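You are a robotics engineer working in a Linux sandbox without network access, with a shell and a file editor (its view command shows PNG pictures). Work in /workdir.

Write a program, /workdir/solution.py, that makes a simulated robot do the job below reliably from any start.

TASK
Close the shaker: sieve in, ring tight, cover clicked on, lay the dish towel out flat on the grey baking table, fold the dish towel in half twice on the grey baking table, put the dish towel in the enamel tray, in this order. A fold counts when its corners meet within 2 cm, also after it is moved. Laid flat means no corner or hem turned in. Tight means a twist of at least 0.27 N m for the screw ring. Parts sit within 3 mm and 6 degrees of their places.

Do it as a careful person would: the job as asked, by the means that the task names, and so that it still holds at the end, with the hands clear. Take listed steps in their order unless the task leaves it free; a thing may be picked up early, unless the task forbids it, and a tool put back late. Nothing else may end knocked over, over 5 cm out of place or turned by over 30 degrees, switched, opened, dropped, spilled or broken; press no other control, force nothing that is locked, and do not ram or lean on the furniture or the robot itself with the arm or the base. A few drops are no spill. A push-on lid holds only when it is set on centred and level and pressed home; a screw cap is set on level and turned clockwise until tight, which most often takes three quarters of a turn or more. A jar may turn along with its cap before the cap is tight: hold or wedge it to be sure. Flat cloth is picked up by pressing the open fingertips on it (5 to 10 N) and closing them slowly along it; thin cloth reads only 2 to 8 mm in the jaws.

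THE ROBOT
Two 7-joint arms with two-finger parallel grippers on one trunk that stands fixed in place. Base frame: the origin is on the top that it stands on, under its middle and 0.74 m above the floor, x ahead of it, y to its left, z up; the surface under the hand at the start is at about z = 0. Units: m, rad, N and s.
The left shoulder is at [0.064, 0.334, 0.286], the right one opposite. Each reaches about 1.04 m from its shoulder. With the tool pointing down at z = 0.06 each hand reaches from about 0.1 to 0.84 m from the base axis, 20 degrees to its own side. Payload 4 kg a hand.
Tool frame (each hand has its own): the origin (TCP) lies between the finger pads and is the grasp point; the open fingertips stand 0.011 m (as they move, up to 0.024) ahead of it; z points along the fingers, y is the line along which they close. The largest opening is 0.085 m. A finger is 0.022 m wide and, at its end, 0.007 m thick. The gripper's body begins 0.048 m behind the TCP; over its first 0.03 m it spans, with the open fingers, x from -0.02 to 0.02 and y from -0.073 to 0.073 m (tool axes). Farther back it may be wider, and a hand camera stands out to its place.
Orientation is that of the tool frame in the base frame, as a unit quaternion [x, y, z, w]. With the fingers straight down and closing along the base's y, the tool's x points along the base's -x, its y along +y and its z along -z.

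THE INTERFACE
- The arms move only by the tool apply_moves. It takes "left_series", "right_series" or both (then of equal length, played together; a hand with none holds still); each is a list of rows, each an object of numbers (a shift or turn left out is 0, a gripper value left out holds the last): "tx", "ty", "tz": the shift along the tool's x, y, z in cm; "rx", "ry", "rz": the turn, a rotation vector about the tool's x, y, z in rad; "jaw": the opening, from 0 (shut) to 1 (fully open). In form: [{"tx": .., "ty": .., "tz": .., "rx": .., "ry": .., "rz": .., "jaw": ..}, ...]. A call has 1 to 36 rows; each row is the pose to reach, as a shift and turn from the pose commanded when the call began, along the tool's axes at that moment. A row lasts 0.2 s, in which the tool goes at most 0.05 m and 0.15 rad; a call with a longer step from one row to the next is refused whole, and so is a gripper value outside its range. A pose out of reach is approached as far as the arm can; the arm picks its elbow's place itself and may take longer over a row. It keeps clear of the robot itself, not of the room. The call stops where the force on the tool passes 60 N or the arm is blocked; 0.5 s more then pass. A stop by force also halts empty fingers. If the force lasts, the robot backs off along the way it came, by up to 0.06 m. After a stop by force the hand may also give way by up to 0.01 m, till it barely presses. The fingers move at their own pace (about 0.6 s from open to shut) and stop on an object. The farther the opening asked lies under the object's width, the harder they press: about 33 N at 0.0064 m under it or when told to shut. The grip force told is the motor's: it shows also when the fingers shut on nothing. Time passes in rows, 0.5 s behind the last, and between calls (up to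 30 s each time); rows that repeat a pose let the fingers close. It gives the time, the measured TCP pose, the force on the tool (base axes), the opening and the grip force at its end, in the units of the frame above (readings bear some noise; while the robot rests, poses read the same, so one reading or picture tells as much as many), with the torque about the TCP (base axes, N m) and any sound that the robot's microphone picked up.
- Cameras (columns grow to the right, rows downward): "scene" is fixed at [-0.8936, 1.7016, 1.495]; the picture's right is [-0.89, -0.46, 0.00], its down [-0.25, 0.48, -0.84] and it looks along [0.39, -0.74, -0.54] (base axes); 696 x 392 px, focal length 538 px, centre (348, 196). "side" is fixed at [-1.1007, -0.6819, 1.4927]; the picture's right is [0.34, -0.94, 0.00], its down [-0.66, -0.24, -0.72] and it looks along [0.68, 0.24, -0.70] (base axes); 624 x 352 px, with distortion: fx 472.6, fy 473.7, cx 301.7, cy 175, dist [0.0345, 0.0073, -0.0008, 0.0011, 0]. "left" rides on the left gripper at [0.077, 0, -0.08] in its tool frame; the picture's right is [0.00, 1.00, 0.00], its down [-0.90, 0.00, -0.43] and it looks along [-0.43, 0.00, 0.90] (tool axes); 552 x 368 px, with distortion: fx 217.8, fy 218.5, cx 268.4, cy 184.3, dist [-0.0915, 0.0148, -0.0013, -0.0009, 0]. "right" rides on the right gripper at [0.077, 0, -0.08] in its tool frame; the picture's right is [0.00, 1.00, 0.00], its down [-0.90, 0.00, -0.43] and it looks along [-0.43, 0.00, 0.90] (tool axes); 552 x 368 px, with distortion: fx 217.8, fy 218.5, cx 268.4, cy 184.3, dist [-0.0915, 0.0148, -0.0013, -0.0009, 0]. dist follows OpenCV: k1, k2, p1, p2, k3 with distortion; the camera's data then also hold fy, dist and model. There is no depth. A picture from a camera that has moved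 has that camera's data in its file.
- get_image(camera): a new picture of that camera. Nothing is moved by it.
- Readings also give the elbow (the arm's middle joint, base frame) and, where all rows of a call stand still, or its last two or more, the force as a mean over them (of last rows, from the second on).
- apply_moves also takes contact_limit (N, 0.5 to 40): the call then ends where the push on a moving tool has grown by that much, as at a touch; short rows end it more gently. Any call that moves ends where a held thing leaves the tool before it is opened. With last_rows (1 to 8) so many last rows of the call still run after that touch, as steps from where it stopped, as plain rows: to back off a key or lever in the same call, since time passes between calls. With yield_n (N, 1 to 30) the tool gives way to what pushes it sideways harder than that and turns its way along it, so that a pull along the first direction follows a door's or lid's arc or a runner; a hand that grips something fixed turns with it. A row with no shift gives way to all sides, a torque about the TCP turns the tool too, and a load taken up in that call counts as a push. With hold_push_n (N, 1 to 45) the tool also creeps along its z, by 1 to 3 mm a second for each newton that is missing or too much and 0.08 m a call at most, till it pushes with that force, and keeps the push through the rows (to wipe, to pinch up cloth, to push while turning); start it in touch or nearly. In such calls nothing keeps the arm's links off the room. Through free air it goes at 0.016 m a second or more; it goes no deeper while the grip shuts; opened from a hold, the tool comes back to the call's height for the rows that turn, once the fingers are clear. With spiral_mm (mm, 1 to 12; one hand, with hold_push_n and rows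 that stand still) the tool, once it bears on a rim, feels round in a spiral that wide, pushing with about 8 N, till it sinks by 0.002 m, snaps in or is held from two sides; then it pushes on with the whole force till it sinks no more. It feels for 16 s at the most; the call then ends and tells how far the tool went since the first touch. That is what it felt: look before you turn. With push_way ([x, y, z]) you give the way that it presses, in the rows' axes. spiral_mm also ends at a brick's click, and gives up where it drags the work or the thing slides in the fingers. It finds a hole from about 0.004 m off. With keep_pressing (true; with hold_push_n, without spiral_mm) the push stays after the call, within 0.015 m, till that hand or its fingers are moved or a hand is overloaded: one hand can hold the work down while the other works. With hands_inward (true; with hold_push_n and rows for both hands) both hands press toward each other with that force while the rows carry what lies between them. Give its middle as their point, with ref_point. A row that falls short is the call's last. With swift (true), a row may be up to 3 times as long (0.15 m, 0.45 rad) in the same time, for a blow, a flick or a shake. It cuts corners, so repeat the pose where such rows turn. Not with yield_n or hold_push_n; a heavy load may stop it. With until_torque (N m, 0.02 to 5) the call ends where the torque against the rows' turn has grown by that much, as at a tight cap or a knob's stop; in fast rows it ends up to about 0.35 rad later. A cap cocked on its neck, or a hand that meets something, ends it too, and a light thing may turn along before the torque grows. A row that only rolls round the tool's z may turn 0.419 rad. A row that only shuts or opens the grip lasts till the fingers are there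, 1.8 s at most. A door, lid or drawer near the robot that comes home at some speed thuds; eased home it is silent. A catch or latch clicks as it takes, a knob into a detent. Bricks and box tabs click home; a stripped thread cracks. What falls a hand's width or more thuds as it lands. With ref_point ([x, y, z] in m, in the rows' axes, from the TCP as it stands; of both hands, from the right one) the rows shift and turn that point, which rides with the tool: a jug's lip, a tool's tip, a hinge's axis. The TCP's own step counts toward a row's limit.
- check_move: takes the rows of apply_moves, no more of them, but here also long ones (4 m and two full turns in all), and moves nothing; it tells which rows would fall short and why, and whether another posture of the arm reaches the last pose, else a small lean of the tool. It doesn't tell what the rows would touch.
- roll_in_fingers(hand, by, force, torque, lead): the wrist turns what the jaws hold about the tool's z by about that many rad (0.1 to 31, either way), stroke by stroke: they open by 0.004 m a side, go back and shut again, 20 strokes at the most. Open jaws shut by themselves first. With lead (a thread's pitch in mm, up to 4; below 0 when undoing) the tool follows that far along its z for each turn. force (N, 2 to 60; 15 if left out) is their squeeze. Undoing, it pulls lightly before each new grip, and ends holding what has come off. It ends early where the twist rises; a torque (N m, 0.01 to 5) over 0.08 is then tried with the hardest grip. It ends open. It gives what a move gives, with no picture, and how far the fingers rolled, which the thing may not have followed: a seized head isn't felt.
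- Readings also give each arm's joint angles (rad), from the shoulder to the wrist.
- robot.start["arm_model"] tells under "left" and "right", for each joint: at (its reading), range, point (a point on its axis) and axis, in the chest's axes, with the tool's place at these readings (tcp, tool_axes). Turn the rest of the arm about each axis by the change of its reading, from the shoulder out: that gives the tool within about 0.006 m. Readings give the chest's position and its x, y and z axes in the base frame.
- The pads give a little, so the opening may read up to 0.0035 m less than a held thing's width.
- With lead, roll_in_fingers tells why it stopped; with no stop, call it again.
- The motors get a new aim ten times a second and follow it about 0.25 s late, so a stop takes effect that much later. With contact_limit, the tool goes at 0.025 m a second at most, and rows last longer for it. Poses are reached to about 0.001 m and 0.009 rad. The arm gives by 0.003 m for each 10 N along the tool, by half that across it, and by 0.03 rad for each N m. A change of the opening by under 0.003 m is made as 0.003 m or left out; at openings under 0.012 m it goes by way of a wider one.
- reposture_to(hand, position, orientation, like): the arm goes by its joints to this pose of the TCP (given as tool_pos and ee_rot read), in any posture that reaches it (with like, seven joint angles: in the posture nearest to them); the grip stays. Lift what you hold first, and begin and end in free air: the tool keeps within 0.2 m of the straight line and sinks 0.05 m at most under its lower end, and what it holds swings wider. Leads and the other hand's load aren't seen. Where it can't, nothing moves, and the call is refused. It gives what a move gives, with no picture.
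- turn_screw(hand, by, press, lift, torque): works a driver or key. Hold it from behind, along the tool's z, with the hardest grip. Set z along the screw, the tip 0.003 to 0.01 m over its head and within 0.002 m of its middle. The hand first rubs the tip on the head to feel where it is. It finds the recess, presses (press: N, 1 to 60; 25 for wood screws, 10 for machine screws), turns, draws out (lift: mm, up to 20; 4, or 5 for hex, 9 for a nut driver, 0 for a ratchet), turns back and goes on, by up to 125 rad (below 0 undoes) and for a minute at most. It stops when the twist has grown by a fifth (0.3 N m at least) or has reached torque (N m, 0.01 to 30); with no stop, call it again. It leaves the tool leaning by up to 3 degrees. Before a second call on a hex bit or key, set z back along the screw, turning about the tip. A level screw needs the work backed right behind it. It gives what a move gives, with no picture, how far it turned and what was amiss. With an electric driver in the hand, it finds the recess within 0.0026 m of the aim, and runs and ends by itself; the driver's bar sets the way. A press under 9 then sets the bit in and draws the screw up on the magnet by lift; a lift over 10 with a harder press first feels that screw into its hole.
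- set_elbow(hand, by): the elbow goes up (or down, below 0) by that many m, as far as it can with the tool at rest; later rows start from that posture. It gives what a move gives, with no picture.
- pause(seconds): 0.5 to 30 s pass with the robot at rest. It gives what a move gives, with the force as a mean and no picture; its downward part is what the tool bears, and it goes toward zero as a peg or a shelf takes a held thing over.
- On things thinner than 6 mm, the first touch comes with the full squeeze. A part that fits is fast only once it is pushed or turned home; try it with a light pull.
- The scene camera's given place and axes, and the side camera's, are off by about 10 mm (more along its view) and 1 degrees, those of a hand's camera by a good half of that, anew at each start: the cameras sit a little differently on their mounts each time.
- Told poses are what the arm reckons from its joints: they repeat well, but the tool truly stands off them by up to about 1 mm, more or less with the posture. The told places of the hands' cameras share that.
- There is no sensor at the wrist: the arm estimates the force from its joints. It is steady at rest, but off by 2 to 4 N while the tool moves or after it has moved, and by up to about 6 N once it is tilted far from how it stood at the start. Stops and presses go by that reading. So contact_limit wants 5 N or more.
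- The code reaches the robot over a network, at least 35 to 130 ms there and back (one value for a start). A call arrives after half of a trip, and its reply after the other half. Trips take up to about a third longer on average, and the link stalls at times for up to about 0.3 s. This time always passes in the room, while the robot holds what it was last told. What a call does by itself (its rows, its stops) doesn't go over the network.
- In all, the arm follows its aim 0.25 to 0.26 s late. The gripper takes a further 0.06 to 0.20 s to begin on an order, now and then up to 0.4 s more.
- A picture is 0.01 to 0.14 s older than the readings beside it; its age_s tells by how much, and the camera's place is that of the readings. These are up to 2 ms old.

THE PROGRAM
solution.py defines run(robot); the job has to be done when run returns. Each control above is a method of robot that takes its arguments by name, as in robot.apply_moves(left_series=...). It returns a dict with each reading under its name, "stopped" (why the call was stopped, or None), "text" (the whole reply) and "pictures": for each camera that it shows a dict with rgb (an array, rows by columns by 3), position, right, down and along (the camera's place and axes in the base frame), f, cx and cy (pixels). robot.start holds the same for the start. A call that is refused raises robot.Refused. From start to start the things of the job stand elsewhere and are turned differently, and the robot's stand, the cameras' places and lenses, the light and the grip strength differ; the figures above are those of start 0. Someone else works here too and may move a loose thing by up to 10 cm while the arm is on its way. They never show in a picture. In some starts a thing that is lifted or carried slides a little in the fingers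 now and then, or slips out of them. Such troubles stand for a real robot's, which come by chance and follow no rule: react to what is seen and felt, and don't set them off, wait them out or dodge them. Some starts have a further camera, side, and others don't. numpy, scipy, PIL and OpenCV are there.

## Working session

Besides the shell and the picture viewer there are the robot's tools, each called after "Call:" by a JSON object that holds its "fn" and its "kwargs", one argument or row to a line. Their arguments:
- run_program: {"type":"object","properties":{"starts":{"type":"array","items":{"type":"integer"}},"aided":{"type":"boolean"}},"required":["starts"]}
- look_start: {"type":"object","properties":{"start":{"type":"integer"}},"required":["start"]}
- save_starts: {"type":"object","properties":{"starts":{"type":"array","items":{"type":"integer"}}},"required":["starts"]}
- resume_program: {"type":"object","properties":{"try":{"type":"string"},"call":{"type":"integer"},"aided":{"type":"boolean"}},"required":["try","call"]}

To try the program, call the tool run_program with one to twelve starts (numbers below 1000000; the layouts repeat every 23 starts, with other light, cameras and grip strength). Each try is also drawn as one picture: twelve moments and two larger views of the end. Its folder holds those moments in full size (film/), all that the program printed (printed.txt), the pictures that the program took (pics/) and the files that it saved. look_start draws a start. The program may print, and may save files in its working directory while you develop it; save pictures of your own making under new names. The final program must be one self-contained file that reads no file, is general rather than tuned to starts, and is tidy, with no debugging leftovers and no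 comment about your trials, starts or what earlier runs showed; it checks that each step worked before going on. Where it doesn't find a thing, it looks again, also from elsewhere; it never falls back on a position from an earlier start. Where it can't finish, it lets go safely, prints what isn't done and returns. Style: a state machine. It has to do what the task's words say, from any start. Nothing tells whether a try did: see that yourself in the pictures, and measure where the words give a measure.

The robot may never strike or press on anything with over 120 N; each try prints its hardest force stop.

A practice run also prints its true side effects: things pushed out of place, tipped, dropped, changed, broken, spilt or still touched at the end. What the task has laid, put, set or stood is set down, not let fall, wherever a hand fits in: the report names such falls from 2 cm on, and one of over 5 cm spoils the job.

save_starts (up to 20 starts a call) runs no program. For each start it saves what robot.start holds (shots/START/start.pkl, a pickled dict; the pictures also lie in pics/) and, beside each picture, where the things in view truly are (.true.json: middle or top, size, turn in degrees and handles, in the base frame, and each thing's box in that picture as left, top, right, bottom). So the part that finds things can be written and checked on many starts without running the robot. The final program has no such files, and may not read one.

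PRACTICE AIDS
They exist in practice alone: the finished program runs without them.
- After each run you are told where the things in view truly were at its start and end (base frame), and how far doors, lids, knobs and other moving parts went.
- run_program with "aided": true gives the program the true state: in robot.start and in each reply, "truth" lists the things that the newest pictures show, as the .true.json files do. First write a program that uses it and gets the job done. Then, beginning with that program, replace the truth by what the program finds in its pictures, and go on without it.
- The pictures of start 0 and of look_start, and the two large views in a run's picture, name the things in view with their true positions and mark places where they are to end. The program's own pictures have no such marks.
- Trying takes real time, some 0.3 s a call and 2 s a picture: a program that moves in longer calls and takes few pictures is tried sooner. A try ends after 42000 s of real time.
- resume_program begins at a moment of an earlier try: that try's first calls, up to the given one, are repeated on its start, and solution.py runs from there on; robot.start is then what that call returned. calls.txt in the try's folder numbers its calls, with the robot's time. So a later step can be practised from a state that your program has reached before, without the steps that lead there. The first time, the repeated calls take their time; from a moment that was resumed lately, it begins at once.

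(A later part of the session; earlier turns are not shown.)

Call:
{"fn": "run_program", "kwargs": {
  "starts": [200,201,202,203,204,205,206,207,208,209,210,211],
  "aided": true
}}

```text
start 200: the program ran to its end; ended at 585 s after 405 calls; force stops 0; side effects: none; picture: runs/101_start200/film.png
truly, at the start (base frame, m): sieve top middle [0.13, 0.218, 0.022], turned 110.0 degrees; screw ring middle [0.012, 0.205, 0.019], turned -106.0 degrees; dust cover middle [0.262, 0.214, 0.016], turned 15.0 degrees; dish towel middle [0.158, -0.199, 0.024], its own corners [[0.228, -0.318, 0.001], [0.122, -0.197, 0.001], [0.014, -0.17, 0.001], [0.248, -0.248, 0.044]], 18% lying open; grey baking table top [0.33, -0.23, 0.0], turned 90.0 degrees; towel tray top [0.158, -0.66, 0.004], turned -68.0 degrees; shaker can middle [0.195, 0.125, 0.055], turned -90.0 degrees
truly, at the end (base frame, m): sieve top middle [0.13, 0.218, 0.022], turned 110.0 degrees; screw ring middle [0.012, 0.205, 0.019], turned -106.0 degrees; dust cover middle [0.262, 0.214, 0.016], turned 15.0 degrees; dish towel middle [0.495, 0.005, 0.001], its own corners [[0.319, -0.234, 0.001], [0.355, 0.232, 0.013], [0.67, 0.243, 0.008], [0.651, -0.237, 0.011]], 99% lying open; grey baking table top [0.33, -0.23, 0.0], turned 90.0 degrees; towel tray top [0.158, -0.66, 0.004], turned -68.0 degrees; pink mailer tuck flap middle [0.617, -0.21, -0.356], turned to -0.0 degrees (shut 90.0, open 0.0)
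truly, parts that move: pink mailer front wall turns from 90 (shut) to 0 (open) degrees: 0 at the start, 0 to 0 on the way, 0 at the end; pink mailer back wall turns from 90 (shut) to 0 (open) degrees: -0 at the start, -0 to -0 on the way, -0 at the end; pink mailer left front ear turns from 90 (shut) to 0 (open) degrees: -0 at the start, -0 to -0 on the way, -0 at the end; pink mailer lid turns from 90 (shut) to 0 (open) degrees: -0 at the start, -0 to -0 on the way, -0 at the end; pink mailer left lid wing turns from 90 (shut) to 0 (open) degrees: 0 at the start, 0 to 0 on the way, 0 at the end; pink mailer left back ear turns from 90 (shut) to 0 (open) degrees: 0 at the start, 0 to 0 on the way, 0 at the end; pink mailer left inner wall turns from 90 (shut) to 0 (open) degrees: 0 at the start, 0 to 0 on the way, 0 at the end; pink mailer tuck flap turns from 90 (shut) to 0 (open) degrees: -0 at the start, -0 to -0 on the way, -0 at the end

start 201: the program ran to its end; ended at 422 s after 254 calls; force stops 0; side effects: none; picture: runs/101_start201/film.png
truly, at the start (base frame, m): sieve top middle [0.241, 0.22, 0.022], turned 167.0 degrees; screw ring middle [0.113, 0.213, 0.02], turned -166.0 degrees; dust cover middle [0.096, 0.129, 0.019], turned 103.0 degrees; dish towel middle [0.151, -0.221, 0.029], its own corners [[0.255, -0.288, 0.001], [0.116, -0.236, 0.001], [0.011, -0.237, 0.001], [0.252, -0.252, 0.048]], 16% lying open; grey baking table top [0.33, -0.23, 0.0], turned 90.0 degrees; towel tray top [0.176, -0.661, 0.004], turned -65.0 degrees; enamel tray middle [0.176, -0.661, 0.014], turned -65.0 degrees
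truly, at the end (base frame, m): sieve top middle [0.241, 0.22, 0.022], turned 167.0 degrees; screw ring middle [0.113, 0.213, 0.02], turned -166.0 degrees; dust cover middle [0.096, 0.129, 0.019], turned 103.0 degrees; dish towel middle [0.157, -0.645, 0.008], its own corners [[0.196, -0.524, 0.037], [0.194, -0.523, 0.035], [0.197, -0.517, 0.027], [0.203, -0.514, 0.014]], 26% lying open; grey baking table top [0.33, -0.23, 0.0], turned 90.0 degrees; towel tray top [0.176, -0.661, 0.004], turned -65.0 degrees; enamel tray middle [0.176, -0.661, 0.014], turned -65.0 degrees; shaker can middle [0.195, 0.125, 0.055], turned -90.0 degrees; small drying board middle [0.135, 0.16, 0.006], turned -90.0 degrees
truly, parts that move: pink mailer front wall turns from 90 (shut) to 0 (open) degrees: 0 at the start, 0 to 0 on the way, 0 at the end; pink mailer back wall turns from 90 (shut) to 0 (open) degrees: -0 at the start, -0 to -0 on the way, -0 at the end; pink mailer left front ear turns from 90 (shut) to 0 (open) degrees: -0 at the start, -0 to -0 on the way, -0 at the end; pink mailer left outer wall turns from 90 (shut) to 0 (open) degrees: 0 at the start, 0 to 0 on the way, 0 at the end; pink mailer left back ear turns from 90 (shut) to 0 (open) degrees: 0 at the start, 0 to 0 on the way, 0 at the end; pink mailer lid turns from 90 (shut) to 0 (open) degrees: -0 at the start, -0 to -0 on the way, -0 at the end; pink mailer left inner wall turns from 90 (shut) to 0 (open) degrees: 0 at the start, 0 to 0 on the way, 0 at the end; pink mailer left lid wing turns from 90 (shut) to 0 (open) degrees: 0 at the start, 0 to 0 on the way, 0 at the end
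Done: sieve in, ring tight, cover clicked on, towel laid flat, first fold, second fold, towel in the tray

start 202: the program ran to its end; ended at 593 s after 340 calls; force stops 0; side effects: none; picture: runs/101_start202/film.png
truly, at the start (base frame, m): sieve top middle [0.242, 0.208, 0.022], turned -134.0 degrees; screw ring middle [0.008, 0.197, 0.018], turned 20.0 degrees; dust cover middle [0.1, 0.191, 0.019], turned 166.0 degrees; dish towel middle [0.236, -0.25, 0.028], its own corners [[0.321, -0.333, 0.001], [0.207, -0.238, 0.001], [0.109, -0.24, 0.001], [0.331, -0.29, 0.032]], 14% lying open; grey baking table top [0.33, -0.23, 0.0], turned 90.0 degrees; towel tray top [0.133, -0.56, 0.004], turned -91.0 degrees; enamel tray middle [0.133, -0.56, 0.014], turned -91.0 degrees
truly, at the end (base frame, m): sieve top middle [0.242, 0.208, 0.022], turned -134.0 degrees; screw ring middle [0.008, 0.197, 0.018], turned 20.0 degrees; dust cover middle [0.1, 0.191, 0.019], turned 166.0 degrees; dish towel middle [0.496, -0.004, 0.001], its own corners [[0.324, -0.243, 0.002], [0.336, 0.243, 0.001], [0.671, 0.233, 0.008], [0.651, -0.238, 0.014]], 99% lying open; towel tray top [0.133, -0.56, 0.004], turned -91.0 degrees
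truly, parts that move: pink mailer right front ear turns from 90 (shut) to 0 (open) degrees: -0 at the start, -0 to -0 on the way, -0 at the end; pink mailer front wall turns from 90 (shut) to 0 (open) degrees: 0 at the start, 0 to 0 on the way, 0 at the end; pink mailer left front ear turns from 90 (shut) to 0 (open) degrees: -0 at the start, -0 to -0 on the way, -0 at the end
spread: a pose was out of reach
inspect tray: the towel does not lie inside the tray
inspect: the towel is not in view

start 203: the program ran to its end; ended at 591 s after 359 calls; force stops 0; side effects: none; picture: runs/101_start203/film.png
truly, at the start (base frame, m): sieve top middle [0.217, 0.224, 0.022], turned -157.0 degrees; screw ring middle [0.032, 0.219, 0.02], turned 65.0 degrees; dust cover middle [0.122, 0.115, 0.019], turned -5.0 degrees; dish towel middle [0.122, -0.193, 0.03], its own corners [[0.192, -0.29, 0.001], [0.091, -0.173, 0.001], [-0.004, -0.155, 0.001], [0.176, -0.261, 0.035]], 14% lying open; grey baking table top [0.33, -0.23, 0.0], turned 90.0 degrees; towel tray top [0.115, -0.653, 0.004], turned -89.0 degrees; shaker can middle [0.195, 0.125, 0.055], turned -90.0 degrees
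truly, at the end (base frame, m): sieve top middle [0.217, 0.224, 0.022], turned -157.0 degrees; screw ring middle [0.032, 0.219, 0.02], turned 65.0 degrees; dust cover middle [0.122, 0.115, 0.019], turned -5.0 degrees; dish towel middle [0.484, -0.005, 0.001], its own corners [[0.308, -0.247, 0.004], [0.323, 0.247, 0.001], [0.663, 0.236, 0.005], [0.643, -0.249, 0.007]], 100% lying open; grey baking table top [0.33, -0.23, 0.0], turned 90.0 degrees; towel tray top [0.115, -0.653, 0.004], turned -89.0 degrees; shaker can middle [0.195, 0.125, 0.055], turned -90.0 degrees; small drying board middle [0.135, 0.16, 0.006], turned -90.0 degrees

start 204: the program ran to its end; ended at 587 s after 353 calls; force stops 0; side effects: none; picture: runs/101_start204/film.png
truly, at the start (base frame, m): sieve top middle [0.19, 0.212, 0.022], turned -90.0 degrees; screw ring middle [0.034, 0.197, 0.02], turned 20.0 degrees; dust cover middle [0.263, 0.199, 0.016], turned 64.0 degrees; dish towel middle [0.23, -0.211, 0.029], its own corners [[0.331, -0.274, 0.001], [0.193, -0.222, 0.001], [0.074, -0.234, 0.001], [0.334, -0.224, 0.05]], 16% lying open; grey baking table top [0.33, -0.23, 0.0], turned 90.0 degrees
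truly, at the end (base frame, m): sieve top middle [0.19, 0.212, 0.022], turned -90.0 degrees; screw ring middle [0.034, 0.197, 0.02], turned 20.0 degrees; dust cover middle [0.262, 0.2, 0.016], turned 61.0 degrees; dish towel middle [0.486, 0.002, 0.001], its own corners [[0.314, -0.24, 0.005], [0.322, 0.249, 0.001], [0.662, 0.245, 0.001], [0.647, -0.245, 0.001]], 100% lying open; grey baking table top [0.33, -0.23, 0.0], turned 90.0 degrees; shaker can middle [0.195, 0.125, 0.055], turned -90.0 degrees; small drying board middle [0.135, 0.16, 0.006], turned -90.0 degrees; pink mailer middle [0.315, -0.21, -0.356], turned -90.0 degrees; pink mailer back wall middle [0.418, -0.21, -0.356], turned to -0.0 degrees (shut 90.0, open 0.0); pink mailer front wall middle [0.212, -0.21, -0.356], turned to 0.0 degrees (shut 90.0, open 0.0); pink mailer left outer wall middle [0.315, -0.065, -0.356], turned to 0.0 degrees (shut 90.0, open 0.0)
truly, parts that move: pink mailer back wall turns from 90 (shut) to 0 (open) degrees: -0 at the start, -0 to -0 on the way, -0 at the end; pink mailer right back ear turns from 90 (shut) to 0 (open) degrees: 0 at the start, 0 to 0 on the way, 0 at the end; pink mailer right outer wall turns from 90 (shut) to 0 (open) degrees: -0 at the start, -0 to -0 on the way, -0 at the end; pink mailer front wall turns from 90 (shut) to 0 (open) degrees: 0 at the start, 0 to 0 on the way, 0 at the end; pink mailer left outer wall turns from 90 (shut) to 0 (open) degrees: 0 at the start, 0 to 0 on the way, 0 at the end; pink mailer lid turns from 90 (shut) to 0 (open) degrees: -0 at the start, -0 to -0 on the way, -0 at the end; pink mailer right front ear turns from 90 (shut) to 0 (open) degrees: -0 at the start, -0 to -0 on the way, -0 at the end; pink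 mailer right lid wing turns from 90 (shut) to 0 (open) degrees: 0 at the start, 0 to 0 on the way, 0 at the end
spread: a pose was out of reach

start 205: the program ran to its end; ended at 675 s after 432 calls; force stops 0; side effects: none; picture: runs/101_start205/film.png
truly, at the start (base frame, m): sieve top middle [0.265, 0.21, 0.018], turned 12.0 degrees; screw ring middle [0.094, 0.227, 0.02], turned -133.0 degrees; dust cover middle [0.1, 0.054, 0.016], turned -85.0 degrees; dish towel middle [0.18, -0.188, 0.027], its own corners [[0.28, -0.267, 0.001], [0.147, -0.192, 0.001], [0.008, -0.181, 0.008], [0.27, -0.231, 0.032]], 16% lying open; grey baking table top [0.33, -0.23, 0.0], turned 90.0 degrees; towel tray top [0.182, -0.64, 0.004], turned -63.0 degrees; enamel tray middle [0.182, -0.64, 0.014], turned -63.0 degrees
truly, at the end (base frame, m): sieve top middle [0.197, 0.124, 0.1], turned -68.0 degrees; screw ring middle [0.197, 0.125, 0.094], turned -8.0 degrees; dust cover middle [0.197, 0.125, 0.108], turned 169.0 degrees; dish towel middle [0.451, 0.017, 0.003], its own corners [[0.293, -0.1, 0.001], [0.288, -0.095, 0.001], [0.61, -0.104, 0.001], [0.606, -0.102, 0.008]], 47% lying open; grey baking table top [0.33, -0.23, 0.0], turned 90.0 degrees; towel tray top [0.182, -0.64, 0.004], turned -63.0 degrees; shaker can middle [0.197, 0.125, 0.055], turned -103.0 degrees; small drying board middle [0.134, 0.161, 0.006], turned -90.0 degrees
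truly, parts that move: pink mailer left inner wall turns from 90 (shut) to 0 (open) degrees: 0 at the start, 0 to 0 on the way, 0 at the end; pink mailer left outer wall turns from 90 (shut) to 0 (open) degrees: 0 at the start, 0 to 0 on the way, 0 at the end; pink mailer left front ear turns from 90 (shut) to 0 (open) degrees: -0 at the start, -0 to -0 on the way, -0 at the end; pink mailer front wall turns from 90 (shut) to 0 (open) degrees: 0 at the start, 0 to 0 on the way, 0 at the end; pink mailer back wall turns from 90 (shut) to 0 (open) degrees: -0 at the start, -0 to -0 on the way, -0 at the end; pink mailer left back ear turns from 90 (shut) to 0 (open) degrees: 0 at the start, 0 to 0 on the way, 0 at the end; pink mailer lid turns from 90 (shut) to 0 (open) degrees: -0 at the start, -0 to -0 on the way, -0 at the end; pink mailer left lid wing turns from 90 (shut) to 0 (open) degrees: 0 at the start, 0 to 0 on the way, 0 at the end
sieve: the sieve is not where it lay
second fold: the fingers did not get the right layers
inspect half: the corners do not meet

start 206: the program ran to its end; ended at 597 s after 357 calls; force stops 0; side effects: none; picture: runs/101_start206/film.png
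truly, at the start (base frame, m): sieve top middle [0.19, 0.212, 0.022], turned -90.0 degrees; screw ring middle [0.006, 0.206, 0.017], turned -66.0 degrees; dust cover middle [0.117, 0.101, 0.019], turned 173.0 degrees; dish towel middle [0.222, -0.136, 0.025], its own corners [[0.293, -0.248, 0.001], [0.181, -0.148, 0.001], [0.095, -0.137, 0.011], [0.311, -0.154, 0.047]], 19% lying open; grey baking table top [0.33, -0.23, 0.0], turned 90.0 degrees; towel tray top [0.166, -0.661, 0.004], turned -89.0 degrees; enamel tray middle [0.166, -0.661, 0.014], turned -89.0 degrees; shaker can middle [0.195, 0.125, 0.055], turned -90.0 degrees
truly, at the end (base frame, m): sieve top middle [0.19, 0.212, 0.022], turned -90.0 degrees; screw ring middle [0.006, 0.206, 0.017], turned -66.0 degrees; dust cover middle [0.117, 0.101, 0.019], turned 173.0 degrees; dish towel middle [0.162, -0.648, 0.008], its own corners [[0.263, -0.559, 0.019], [0.259, -0.55, 0.013], [0.263, -0.548, 0.009], [0.277, -0.567, 0.012]], 27% lying open; grey baking table top [0.33, -0.23, 0.0], turned 90.0 degrees; towel tray top [0.166, -0.661, 0.004], turned -89.0 degrees; enamel tray middle [0.166, -0.661, 0.014], turned -89.0 degrees; shaker can middle [0.195, 0.125, 0.055], turned -90.0 degrees; small drying board middle [0.135, 0.16, 0.006], turned -90.0 degrees
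truly, parts that move: pink mailer lid turns from 90 (shut) to 0 (open) degrees: -0 at the start, -0 to -0 on the way, -0 at the end; pink mailer tuck flap turns from 90 (shut) to 0 (open) degrees: -0 at the start, -0 to -0 on the way, -0 at the end
Done: sieve in, ring tight, cover clicked on, towel laid flat, first fold, second fold, towel in the tray

start 207: the program ran to its end; ended at 582 s after 355 calls; force stops 0; side effects: none; picture: runs/101_start207/film.png
truly, at the start (base frame, m): sieve top middle [0.218, 0.227, 0.022], turned -108.0 degrees; screw ring middle [0.04, 0.197, 0.02], turned 28.0 degrees; dust cover middle [0.08, 0.115, 0.019], turned -90.0 degrees; dish towel middle [0.241, -0.214, 0.027], its own corners [[0.339, -0.291, 0.001], [0.202, -0.223, 0.001], [0.114, -0.237, 0.003], [0.339, -0.244, 0.043]], 16% lying open; grey baking table top [0.33, -0.23, 0.0], turned 90.0 degrees; towel tray top [0.156, -0.574, 0.004], turned -103.0 degrees; enamel tray middle [0.156, -0.574, 0.014], turned -103.0 degrees
truly, at the end (base frame, m): sieve top middle [0.218, 0.227, 0.022], turned -108.0 degrees; screw ring middle [0.04, 0.197, 0.02], turned 28.0 degrees; dust cover middle [0.08, 0.115, 0.019], turned -90.0 degrees; dish towel middle [0.502, -0.008, 0.001], its own corners [[0.679, -0.244, 0.004], [0.656, 0.233, 0.013], [0.327, 0.231, 0.007], [0.373, -0.222, 0.001]], 100% lying open; grey baking table top [0.33, -0.23, 0.0], turned 90.0 degrees; towel tray top [0.156, -0.574, 0.004], turned -103.0 degrees; shaker can middle [0.195, 0.125, 0.055], turned -90.0 degrees; enamel tray middle [0.156, -0.574, 0.014], turned -103.0 degrees; pink mailer middle [0.315, -0.21, -0.356], turned -90.0 degrees; pink mailer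 back wall middle [0.418, -0.21, -0.356], turned to -0.0 degrees (shut 90.0, open 0.0); pink mailer right outer wall middle [0.315, -0.355, -0.356], turned to -0.0 degrees (shut 90.0, open 0.0); pink mailer right back ear middle [0.417, -0.345, -0.356], turned to 0.0 degrees (shut 90.0, open 0.0); small drying board middle [0.135, 0.16, 0.006], turned -90.0 degrees
truly, parts that move: pink mailer right outer wall turns from 90 (shut) to 0 (open) degrees: -0 at the start, -0 to -0 on the way, -0 at the end; pink mailer right back ear turns from 90 (shut) to 0 (open) degrees: 0 at the start, 0 to 0 on the way, 0 at the end; pink mailer back wall turns from 90 (shut) to 0 (open) degrees: -0 at the start, -0 to -0 on the way, -0 at the end; pink mailer right front ear turns from 90 (shut) to 0 (open) degrees: -0 at the start, -0 to -0 on the way, -0 at the end; pink mailer front wall turns from 90 (shut) to 0 (open) degrees: 0 at the start, 0 to 0 on the way, 0 at the end; pink mailer right inner wall turns from 90 (shut) to 0 (open) degrees: 0 at the start, 0 to 0 on the way, 0 at the end; pink mailer right lid wing turns from 90 (shut) to 0 (open) degrees: 0 at the start, 0 to 0 on the way, 0 at the end; pink mailer lid turns from 90 (shut) to 0 (open) degrees: -0 at the start, -0 to -0 on the way, -0 at the end

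start 208: the program ran to its end; ended at 576 s after 343 calls; force stops 0; side effects: none; picture: runs/101_start208/film.png
truly, at the start (base frame, m): sieve top middle [0.254, 0.226, 0.022], turned 124.0 degrees; screw ring middle [0.042, 0.196, 0.02], turned 75.0 degrees; dust cover middle [0.105, 0.069, 0.019], turned 72.0 degrees; dish towel middle [0.198, -0.257, 0.027], its own corners [[0.27, -0.358, 0.001], [0.169, -0.237, 0.001], [0.075, -0.198, 0.001], [0.274, -0.304, 0.048]], 15% lying open; grey baking table top [0.33, -0.23, 0.0], turned 90.0 degrees; towel tray top [0.174, -0.555, 0.004], turned -91.0 degrees; enamel tray middle [0.174, -0.555, 0.014], turned -91.0 degrees; shaker can middle [0.195, 0.125, 0.055], turned -90.0 degrees
truly, at the end (base frame, m): sieve top middle [0.254, 0.226, 0.022], turned 124.0 degrees; screw ring middle [0.042, 0.196, 0.02], turned 75.0 degrees; dust cover middle [0.105, 0.069, 0.019], turned 72.0 degrees; dish towel middle [0.153, -0.545, 0.007], its own corners [[0.253, -0.462, 0.019], [0.26, -0.448, 0.015], [0.261, -0.448, 0.01], [0.27, -0.465, 0.011]], 27% lying open; grey baking table top [0.33, -0.23, 0.0], turned 90.0 degrees; towel tray top [0.174, -0.555, 0.004], turned -91.0 degrees; enamel tray middle [0.174, -0.555, 0.014], turned -91.0 degrees; shaker can middle [0.195, 0.125, 0.055], turned -90.0 degrees; small drying board middle [0.135, 0.16, 0.006], turned -90.0 degrees
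truly, parts that move: pink mailer right outer wall turns from 90 (shut) to 0 (open) degrees: -0 at the start, -0 to -0 on the way, -0 at the end; pink mailer right front ear turns from 90 (shut) to 0 (open) degrees: -0 at the start, -0 to -0 on the way, -0 at the end; pink mailer right inner wall turns from 90 (shut) to 0 (open) degrees: 0 at the start, 0 to 0 on the way, 0 at the end; pink mailer front wall turns from 90 (shut) to 0 (open) degrees: 0 at the start, 0 to 0 on the way, 0 at the end; pink mailer back wall turns from 90 (shut) to 0 (open) degrees: -0 at the start, -0 to -0 on the way, -0 at the end; pink mailer lid turns from 90 (shut) to 0 (open) degrees: -0 at the start, -0 to -0 on the way, -0 at the end; pink mailer left inner wall turns from 90 (shut) to 0 (open) degrees: 0 at the start, 0 to 0 on the way, 0 at the end; pink mailer left outer wall turns from 90 (shut) to 0 (open) degrees: 0 at the start, 0 to 0 on the way, 0 at the end
Done: sieve in, ring tight, cover clicked on, towel laid flat, first fold, second fold, towel in the tray

start 209: the program ran to its end; ended at 588 s after 372 calls; force stops 0; side effects: none; picture: runs/101_start209/film.png
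truly, at the start (base frame, m): sieve top middle [0.165, 0.235, 0.022], turned -178.0 degrees; screw ring middle [0.239, 0.202, 0.02], turned -97.0 degrees; dust cover middle [0.033, 0.177, 0.019], turned 113.0 degrees; dish towel middle [0.242, -0.225, 0.029], its own corners [[0.319, -0.31, 0.001], [0.211, -0.21, 0.001], [0.09, -0.17, 0.001], [0.323, -0.282, 0.038]], 16% lying open; grey baking table top [0.33, -0.23, 0.0], turned 90.0 degrees; towel tray top [0.171, -0.57, 0.004], turned -112.0 degrees; enamel tray middle [0.171, -0.57, 0.014], turned -112.0 degrees; shaker can middle [0.195, 0.125, 0.055], turned -90.0 degrees
truly, at the end (base frame, m): sieve top middle [0.165, 0.235, 0.022], turned -178.0 degrees; screw ring middle [0.239, 0.202, 0.02], turned -97.0 degrees; dust cover middle [0.033, 0.177, 0.019], turned 113.0 degrees; dish towel middle [0.505, -0.023, 0.001], its own corners [[0.356, -0.275, 0.001], [0.328, 0.194, 0.012], [0.648, 0.231, 0.001], [0.686, -0.246, 0.003]], 98% lying open; grey baking table top [0.33, -0.23, 0.0], turned 90.0 degrees; towel tray top [0.171, -0.57, 0.004], turned -112.0 degrees; shaker can middle [0.195, 0.125, 0.055], turned -90.0 degrees; small drying board middle [0.135, 0.16, 0.006], turned -90.0 degrees; enamel tray middle [0.171, -0.57, 0.014], turned -112.0 degrees; pink mailer middle [0.315, -0.21, -0.356], turned -90.0 degrees; pink mailer back wall middle [0.418, -0.21, -0.356], turned to -0.0 degrees (shut 90.0, open 0.0); pink mailer right outer wall middle [0.315, -0.355, -0.356], turned to -0.0 degrees (shut 90.0, open 0.0); pink mailer front wall middle [0.212, -0.21, -0.356], turned to 0.0 degrees (shut 90.0, open 0.0); pink mailer right back ear middle [0.417, -0.345, -0.356], turned to 0.0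 degrees (shut 90.0, open 0.0)
truly, parts that move: pink mailer right outer wall turns from 90 (shut) to 0 (open) degrees: -0 at the start, -0 to -0 on the way, -0 at the end; pink mailer back wall turns from 90 (shut) to 0 (open) degrees: -0 at the start, -0 to -0 on the way, -0 at the end; pink mailer right back ear turns from 90 (shut) to 0 (open) degrees: 0 at the start, 0 to 0 on the way, 0 at the end; pink mailer front wall turns from 90 (shut) to 0 (open) degrees: 0 at the start, 0 to 0 on the way, 0 at the end; pink mailer right lid wing turns from 90 (shut) to 0 (open) degrees: 0 at the start, 0 to 0 on the way, 0 at the end; pink mailer lid turns from 90 (shut) to 0 (open) degrees: -0 at the start, -0 to -0 on the way, -0 at the end; pink mailer left back ear turns from 90 (shut) to 0 (open) degrees: 0 at the start, 0 to 0 on the way, 0 at the end; pink mailer left inner wall turns from 90 (shut) to 0 (open) degrees: 0 at the start, 0 to 0 on the way, 0 at the end
spread: the fingers did not get the right layers

start 210: the program ran to its end; ended at 655 s after 399 calls; force stops 0; side effects: none; picture: runs/101_start210/film.png
truly, at the start (base frame, m): sieve top middle [0.226, 0.212, 0.022], turned 130.0 degrees; dust cover middle [0.112, 0.088, 0.019], turned 70.0 degrees; dish towel middle [0.156, -0.186, 0.025], its own corners [[0.227, -0.292, 0.001], [0.125, -0.169, 0.001], [0.03, -0.14, 0.003], [0.232, -0.243, 0.026]], 15% lying open; grey baking table top [0.33, -0.23, 0.0], turned 90.0 degrees
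truly, at the end (base frame, m): sieve top middle [0.226, 0.212, 0.022], turned 130.0 degrees; screw ring middle [0.041, 0.22, 0.02], turned -144.0 degrees; dust cover middle [0.112, 0.088, 0.019], turned 70.0 degrees; dish towel middle [0.104, -0.584, 0.008], its own corners [[0.213, -0.49, 0.005], [0.201, -0.484, 0.011], [0.204, -0.483, 0.023], [0.204, -0.496, 0.022]], 26% lying open; grey baking table top [0.33, -0.23, 0.0], turned 90.0 degrees; towel tray top [0.129, -0.594, 0.004], turned -90.0 degrees; enamel tray middle [0.129, -0.594, 0.014], turned -90.0 degrees; shaker can middle [0.195, 0.125, 0.055], turned -90.0 degrees; small drying board middle [0.135, 0.16, 0.006], turned -90.0 degrees
second fold: the fingers did not get the right layers
inspect half: the corners do not meet
inspect tray: the towel does not lie inside the tray

start 211: the program ran to its end; ended at 602 s after 368 calls; force stops 0; side effects: none; picture: runs/101_start211/film.png
truly, at the start (base frame, m): sieve top middle [0.263, 0.229, 0.018], turned -85.0 degrees; screw ring middle [0.047, 0.229, 0.02], turned -90.0 degrees; dust cover middle [0.08, 0.115, 0.019], turned -90.0 degrees; dish towel middle [0.193, -0.237, 0.025], its own corners [[0.267, -0.345, 0.001], [0.157, -0.23, 0.001], [0.082, -0.209, 0.013], [0.257, -0.311, 0.041]], 16% lying open; grey baking table top [0.33, -0.23, 0.0], turned 90.0 degrees; towel tray top [0.133, -0.55, 0.004], turned -100.0 degrees; shaker can middle [0.195, 0.125, 0.055], turned -90.0 degrees
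truly, at the end (base frame, m): sieve top middle [0.263, 0.229, 0.018], turned -85.0 degrees; screw ring middle [0.047, 0.229, 0.02], turned -90.0 degrees; dust cover middle [0.08, 0.115, 0.019], turned -90.0 degrees; dish towel middle [0.489, 0.013, 0.001], its own corners [[0.656, -0.23, 0.002], [0.644, 0.244, 0.016], [0.319, 0.254, 0.004], [0.316, -0.23, 0.003]], 98% lying open; grey baking table top [0.33, -0.23, 0.0], turned 90.0 degrees; towel tray top [0.133, -0.55, 0.004], turned -100.0 degrees; shaker can middle [0.195, 0.125, 0.055], turned -90.0 degrees; small drying board middle [0.135, 0.16, 0.006], turned -90.0 degrees; enamel tray middle [0.133, -0.55, 0.014], turned -100.0 degrees; pink mailer middle [0.315, -0.21, -0.356], turned -90.0 degrees; pink mailer right outer wall middle [0.315, -0.355, -0.356], turned to -0.0 degrees (shut 90.0, open 0.0); pink mailer front wall middle [0.212, -0.21, -0.356], turned to 0.0 degrees (shut 90.0, open 0.0); pink mailer right front ear middle [0.213, -0.345, -0.356], turned to -0.0 degrees (shut 90.0, open 0.0)
truly, parts that move: pink mailer right outer wall turns from 90 (shut) to 0 (open) degrees: -0 at the start, -0 to -0 on the way, -0 at the end; pink mailer right front ear turns from 90 (shut) to 0 (open) degrees: -0 at the start, -0 to -0 on the way, -0 at the end; pink mailer right inner wall turns from 90 (shut) to 0 (open) degrees: 0 at the start, 0 to 0 on the way, 0 at the end; pink mailer front wall turns from 90 (shut) to 0 (open) degrees: 0 at the start, 0 to 0 on the way, 0 at the end; pink mailer left inner wall turns from 90 (shut) to 0 (open) degrees: 0 at the start, 0 to 0 on the way, 0 at the end; pink mailer left outer wall turns from 90 (shut) to 0 (open) degrees: 0 at the start, 0 to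 0 on the way, 0 at the end; pink mailer left front ear turns from 90 (shut) to 0 (open) degrees: -0 at the start, -0 to -0 on the way, -0 at the end
second fold: the fingers did not get the right layers
inspect half: the corners do not meet
```

```bash
cd /workdir; for d in runs/1[01]?_start2[01]?; do echo == $d; grep -E "^(STATE|FAILED)" $d/log.txt | sed -e 's/STATE //' -e 's/ call [0-9]* t /@/' -e 's/\.[0-9]*$//' | grep -v "^inspect\(@\| corners\)" | tr '\n' ';' | cut -c1-900; echo; done
```

```text
== runs/101_start200
turn to towel@34;untangle@67;spread@138;smooth@171;spread@241;spread@265;smooth@289;spread@352;wipe@380;smooth@390;spread@440;wipe@468;smooth@486;spread@559;

== runs/101_start201
turn to towel@36;untangle@69;spread@157;smooth@195;spread@254;smooth@282;square up@312;first fold@329;inspect half@353;second fold@357;find tray@392;inspect quarter@396;put away@400;inspect tray@419;

== runs/101_start202
turn to towel@30;untangle@63;spread@144;FAILED spread a pose was out of reach;spread@185;spread@212;smooth@251;square up@319;square up@335;square up@352;first fold@368;inspect half@391;second fold@394;find tray@426;inspect quarter@430;put away@435;inspect tray@451;FAILED inspect tray the towel does not lie inside the tray;FAILED inspect the towel is not in view;untangle@468;spread@517;spread@561;

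== runs/101_start203
turn to towel@37;untangle@70;untangle@153;untangle@222;spread@320;spread@358;smooth@396;wipe@472;smooth@482;spread@503;smooth@533;

== runs/101_start204
turn to towel@34;untangle@67;spread@142;FAILED spread a pose was out of reach;spread@185;spread@224;smooth@260;wipe@303;smooth@313;spread@365;wipe@401;smooth@411;spread@500;smooth@531;square up@576;

== runs/101_start205
look round@0;sieve@35;FAILED sieve the sieve is not where it lay;sieve@54;ring@113;cover@210;turn to towel@282;untangle@301;spread@372;spread@411;spread@446;smooth@475;spread@510;smooth@539;square up@587;square up@602;first fold@618;inspect half@638;second fold@642;FAILED second fold the fingers did not get the right layers;inspect half@665;FAILED inspect half the corners do not meet;

== runs/101_start206
turn to towel@34;untangle@67;untangle@147;untangle@219;spread@290;smooth@329;spread@417;smooth@452;first fold@510;inspect half@541;second fold@546;find tray@572;inspect quarter@576;put away@581;inspect tray@595;

== runs/101_start207
turn to towel@37;untangle@70;spread@153;spread@179;spread@204;smooth@238;wipe@271;spread@288;wipe@327;smooth@337;spread@426;wipe@455;smooth@472;spread@535;wipe@573;

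== runs/101_start208
turn to towel@36;untangle@68;untangle@146;spread@221;wipe@260;smooth@278;spread@345;smooth@377;square up@451;square up@467;first fold@483;inspect half@515;second fold@520;find tray@548;inspect quarter@552;put away@557;inspect tray@573;

== runs/101_start209
turn to towel@37;untangle@70;untangle@143;spread@252;spread@279;smooth@311;spread@384;smooth@410;spread@474;spread@510;FAILED spread the fingers did not get the right layers;smooth@531;

== runs/101_start210
turn to towel@34;untangle@67;spread@139;smooth@176;square up@245;first fold@264;inspect half@284;second fold@288;FAILED second fold the fingers did not get the right layers;inspect half@311;FAILED inspect half the corners do not meet;untangle@322;untangle@390;spread@466;spread@504;smooth@545;first fold@574;inspect half@595;second fold@599;find tray@626;inspect quarter@630;put away@634;inspect tray@649;FAILED inspect tray the towel does not lie inside the tray;

== runs/101_start211
turn to towel@37;untangle@71;spread@121;smooth@161;square up@192;first fold@208;inspect half@241;second fold@244;FAILED second fold the fingers did not get the right layers;inspect half@268;FAILED inspect half the corners do not meet;untangle@279;spread@355;smooth@389;wipe@486;spread@497;smooth@525;
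```

```bash
cd /workdir; for d in runs/101_start2{00,03,04,07,09,11,08,06}; do echo == $d; grep -E "^(STATE (spread|wipe|smooth|first)|CORNER|BEND|GAPS laid)" $d/log.txt | sed -e 's/ call [0-9]* t /@/' -e "s/CORNER \(.\)[a-z]* \[[-0-9, ]*\] reach \[\([-0-9]*\), \([-0-9]*\)\] lack \([-0-9.]*\) height \([-0-9]*\) true ('\(c.\)', 'd', \([-0-9]*\), 'z', \([-0-9]*\))/\1 \6 L\4 H\5 (d\7 z\8)/" -e "s/BEND {\(.*\)}/B[\1]/" -e "s/'left': 0.00/l/; s/'right': 0.00/r/" -e '/GAPS/d' | tr '\n' ';' | sed -e 's/STATE /\n/g' ; echo; done
```

```text
== runs/101_start200

spread@138.2;
smooth@171.7;l c1 L7.7 H8 (d4 z9);r c0 L1.8 H10 (d-2 z17);B[l17, r17];l c1 L13.2 H7 (d7 z1);r c0 L7.0 H6 (d-7 z8);B[l19, 'right': 0.0];l c1 L14.3 H6 (d10 z1);B[l17];l c1 L14.5 H9 (d9 z1);l c2 L3.8 H8 (d1 z9);r c3 L1.8 H-1 (d-4 z1);B[l12];l c2 L5.3 H2 (d-1 z3);
spread@241.8;
spread@265.5;
smooth@289.9;l c1 L17.0 H1 (d19 z1);r c0 L8.2 H2 (d-1 z7);B[l19];l c1 L17.0 H0 (d17 z1);B[l19];l c1 L25.2 H1 (d24 z1);B[l19];l c1 L28.0 H9 (d14 z1);l c2 L4.0 H1 (d1 z1);r c3 L4.0 H-1 (d29 z1);B['right': 0.0];
spread@352.6;
wipe@380.6;
smooth@390.2;l c2 L5.8 H-1 (d4 z7);r c3 L19.2 H9 (d26 z18);B[r17];r c3 L3.0 H1 (d2 z3);l c1 L15.8 H16 (d13 z19);r c0 L7.2 H0 (d-3 z1);B[l24];l c1 L27.0 H15 (d13 z18);B[l24];l c1 L30.5 H14 (d13 z16);
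spread@440.6;
wipe@468.7;
smooth@486.3;l c1 L25.0 H4 (d38 z1);r c0 L7.3 H0 (d-3 z4);B[l19];l c1 L25.5 H2 (d36 z1);B[l19];l c1 L25.5 H2 (d33 z1);B[l19];l c1 L25.0 H2 (d30 z1);l c2 L1.3 H1 (d-5 z1);r c3 L25.0 H10 (d27 z13);B[r17];r c3 L4.2 H-1 (d12 z1);B['right': 0.0];
spread@559.1;
== runs/101_start203

spread@320.0;
spread@358.8;
smooth@396.0;l c1 L17.0 H8 (d24 z15);r c0 L6.7 H8 (d1 z11);B[l14, r14];l c1 L5.0 H8 (d4 z10);r c0 L7.0 H4 (d-4 z6);B[l11];l c1 L4.5 H11 (d4 z12);B[l14];l c1 L4.0 H1 (d-4 z1);l c2 L4.7 H1 (d3 z1);r c3 L13.5 H-2 (d29 z1);B[r07];r c3 L20.3 H1 (d30 z1);B[r22];
wipe@472.4;
smooth@482.3;l c1 L3.3 H0 (d1 z1);r c0 L7.0 H3 (d1 z5);l c2 L4.8 H1 (d-1 z1);r c3 L26.8 H5 (d36 z1);B[r22];
spread@503.6;
smooth@533.6;l c2 L4.5 H4 (d2 z5);r c3 L23.2 H8 (d35 z14);B[r14];r c3 L15.0 H5 (d13 z11);B[r14];r c3 L6.2 H5 (d1 z7);l c1 L13.7 H6 (d14 z11);r c0 L5.8 H2 (d-7 z4);B[l11];l c1 L3.7 H1 (d0 z1);
== runs/101_start204

spread@142.7;
spread@185.7;
spread@224.3;
smooth@260.4;l c2 L0.8 H-1 (d-3 z1);r c3 L9.0 H-2 (d9 z1);l c1 L28.3 H8 (d42 z1);r c0 L5.3 H-2 (d-8 z1);B[l19];l c1 L29.5 H10 (d41 z1);B[l19];l c1 L30.5 H11 (d41 z1);
wipe@303.7;
smooth@313.4;l c2 L1.0 H0 (d-3 z1);r c3 L8.2 H-2 (d8 z1);l c1 L27.3 H3 (d44 z5);r c0 L5.0 H-2 (d-9 z1);B[l16];l c1 L24.8 H3 (d47 z1);B[l19];l c1 L24.7 H12 (d12 z1);B[l26];l c1 L39.8 H8 (d7 z1);
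spread@365.9;
wipe@401.1;
smooth@411.2;l c1 L20.7 H20 (d17 z23);r c0 L5.5 H-1 (d-7 z1);B[l16];l c1 L5.5 H-1 (d7 z1);l c2 L3.0 H-1 (d-6 z1);r c3 L7.2 H5 (d7 z9);B[r13];r c3 L6.2 H7 (d4 z10);B[r16];r c3 L17.0 H-2 (d-7 z1);B[r19];r c3 L19.0 H0 (d-20 z1);
spread@500.3;
smooth@531.8;l c2 L2.8 H-1 (d-1 z1);r c3 L13.0 H10 (d15 z13);B[r16];r c3 L3.3 H-2 (d6 z1);l c1 L13.0 H7 (d11 z13);r c0 L8.3 H1 (d-6 z6);B[l13];l c1 L2.8 H-2 (d-3 z1);
== runs/101_start207

spread@153.5;
spread@179.8;
spread@204.8;
smooth@238.7;l c2 L3.5 H0 (d5 z1);r c3 L19.8 H23 (d20 z27);B[r23];r c3 L31.5 H18 (d26 z24);l c1 L5.7 H2 (d16 z6);r c0 L6.8 H2 (d-7 z3);B['left': 0.0];
wipe@271.8;
spread@288.2;
wipe@327.2;
smooth@337.8;l c1 L12.5 H3 (d11 z11);r c0 L7.5 H4 (d-3 z7);B[l13];l c1 L2.8 H1 (d-3 z4);l c2 L9.5 H14 (d12 z18);r c3 L26.0 H-1 (d54 z1);B[l2, 'right': 0.0];l c2 L6.7 H7 (d-2 z9);B[l17];l c2 L5.5 H10 (d-10 z13);B[l17];l c2 L6.2 H0 (d-28 z8);
spread@426.0;
wipe@455.9;
smooth@472.0;l c2 L5.5 H-1 (d5 z1);r c3 L27.0 H1 (d41 z22);B[r17];r c3 L6.0 H16 (d1 z21);B[r17];r c3 L1.8 H-1 (d4 z1);l c1 L13.3 H3 (d42 z12);r c0 L6.5 H0 (d-6 z1);B[l13];l c1 L2.3 H2 (d25 z4);B['left': 0.0];
spread@535.7;
wipe@573.3;
== runs/101_start209

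spread@252.8;
spread@279.4;
smooth@311.6;l c2 L2.3 H0 (d2 z2);r c3 L6.3 H9 (d1 z12);B[r12];r c3 L2.8 H4 (d-2 z6);l c1 L24.3 H15 (d12 z18);r c0 L7.0 H8 (d6 z11);B[l16, r2];l c1 L3.7 H8 (d1 z10);r c0 L16.3 H12 (d1 z1);B[l16, r16];l c1 L10.5 H5 (d0 z1);r c0 L21.5 H18 (d-1 z4);B[l16, r2];l c1 L13.8 H9 (d-3 z1);r c0 L26.0 H19 (d-1 z4);
spread@384.4;
smooth@410.2;l c1 L13.0 H8 (d10 z12);r c0 L12.0 H12 (d10 z16);B[l2, r16];l c1 L15.5 H6 (d2 z9);r c0 L9.0 H11 (d-1 z14);B[l2, r16];l c1 L14.3 H7 (d-7 z10);r c0 L8.0 H4 (d-4 z6);B[l2];l c1 L13.8 H6 (d-16 z10);l c2 L1.0 H2 (d2 z4);r c3 L25.2 H10 (d41 z12);
spread@474.3;
spread@510.6;
smooth@531.8;l c2 L4.8 H-1 (d3 z1);r c3 L17.0 H3 (d20 z5);B[r2];r c3 L17.8 H1 (d8 z3);B[r16];r c3 L16.2 H1 (d-4 z3);B[r2];r c3 L18.0 H1 (d-17 z3);l c1 L18.2 H8 (d37 z12);r c0 L7.5 H-1 (d1 z1);
== runs/101_start211

spread@121.0;
smooth@161.4;l c1 L12.3 H6 (d17 z14);r c0 L5.0 H1 (d-14 z2);B[l12];l c1 L1.5 H1 (d2 z2);l c2 L5.0 H4 (d3 z6);r c3 L3.3 H-1 (d2 z1);
first fold@208.6;
spread@355.9;
smooth@389.9;l c2 L4.2 H1 (d2 z2);r c3 L18.8 H6 (d32 z16);B[r17];r c3 L7.0 H6 (d11 z10);B[r12];r c3 L2.5 H1 (d4 z2);l c1 L15.0 H8 (d8 z8);r c0 L5.8 H-1 (d-8 z1);B[l17];l c1 L13.3 H6 (d1 z1);B[l2];l c1 L18.3 H10 (d5 z1);B[l29];l c1 L33.5 H9 (d7 z1);
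wipe@486.9;
spread@497.6;
smooth@525.2;l c1 L14.0 H11 (d22 z14);r c0 L6.0 H1 (d-7 z2);B[l23];l c1 L22.2 H12 (d18 z15);B[l23];l c1 L21.8 H12 (d16 z16);B[l23];l c1 L21.3 H13 (d13 z17);l c2 L6.5 H5 (d1 z7);r c3 L12.8 H4 (d26 z11);B[l17, r17];l c2 L5.5 H7 (d-8 z9);r c3 L4.8 H1 (d9 z3);B[l17];l c2 L3.8 H2 (d-16 z4);
== runs/101_start208

spread@221.1;
wipe@260.7;
smooth@278.4;l c2 L2.8 H0 (d0 z1);r c3 L18.0 H20 (d17 z26);B[r16];r c3 L8.5 H14 (d8 z18);B[r16];r c3 L6.0 H11 (d6 z17);B[r16];r c3 L4.0 H4 (d-2 z6);l c1 L4.0 H6 (d-3 z7);r c0 L4.5 H9 (d8 z12);B['left': 0.0, 'right': 0.0];r c0 L6.5 H5 (d5 z7);
spread@345.1;
smooth@377.1;l c1 L3.0 H-1 (d-3 z1);r c0 L7.0 H5 (d2 z9);B['right': 0.0];l c2 L8.3 H11 (d7 z12);r c3 L20.2 H11 (d11 z14);B[l16, r16];l c2 L5.5 H12 (d2 z14);r c3 L4.7 H-1 (d0 z1);B[l16];l c2 L3.5 H9 (d-5 z10);B['left': 0.0];l c2 L3.5 H5 (d-9 z5);
first fold@483.7;
== runs/101_start206

spread@290.1;
smooth@329.1;l c2 L3.0 H6 (d-2 z6);r c3 L9.5 H1 (d7 z3);B['left': 0.0, r2];l c2 L4.2 H2 (d-3 z1);r c3 L17.8 H4 (d0 z5);B[r15];r c3 L21.0 H2 (d-11 z2);B[r15];r c3 L19.3 H3 (d-21 z5);l c1 L26.5 H15 (d48 z27);r c0 L7.8 H7 (d9 z11);B['right': 0.0];r c0 L8.5 H6 (d9 z10);B['right': 0.0];r c0 L6.5 H4 (d9 z10);
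spread@417.2;
smooth@452.1;l c1 L8.0 H3 (d7 z2);r c0 L7.3 H10 (d-2 z11);B[r13];r c0 L6.5 H6 (d-3 z7);B['right': 0.0];r c0 L6.5 H2 (d-2 z2);l c2 L4.3 H7 (d-1 z5);r c3 L16.0 H8 (d14 z9);B['left': 0.0, r15];l c2 L3.5 H5 (d-2 z4);r c3 L5.5 H-1 (d0 z1);B['left': 0.0];
first fold@510.4;
```

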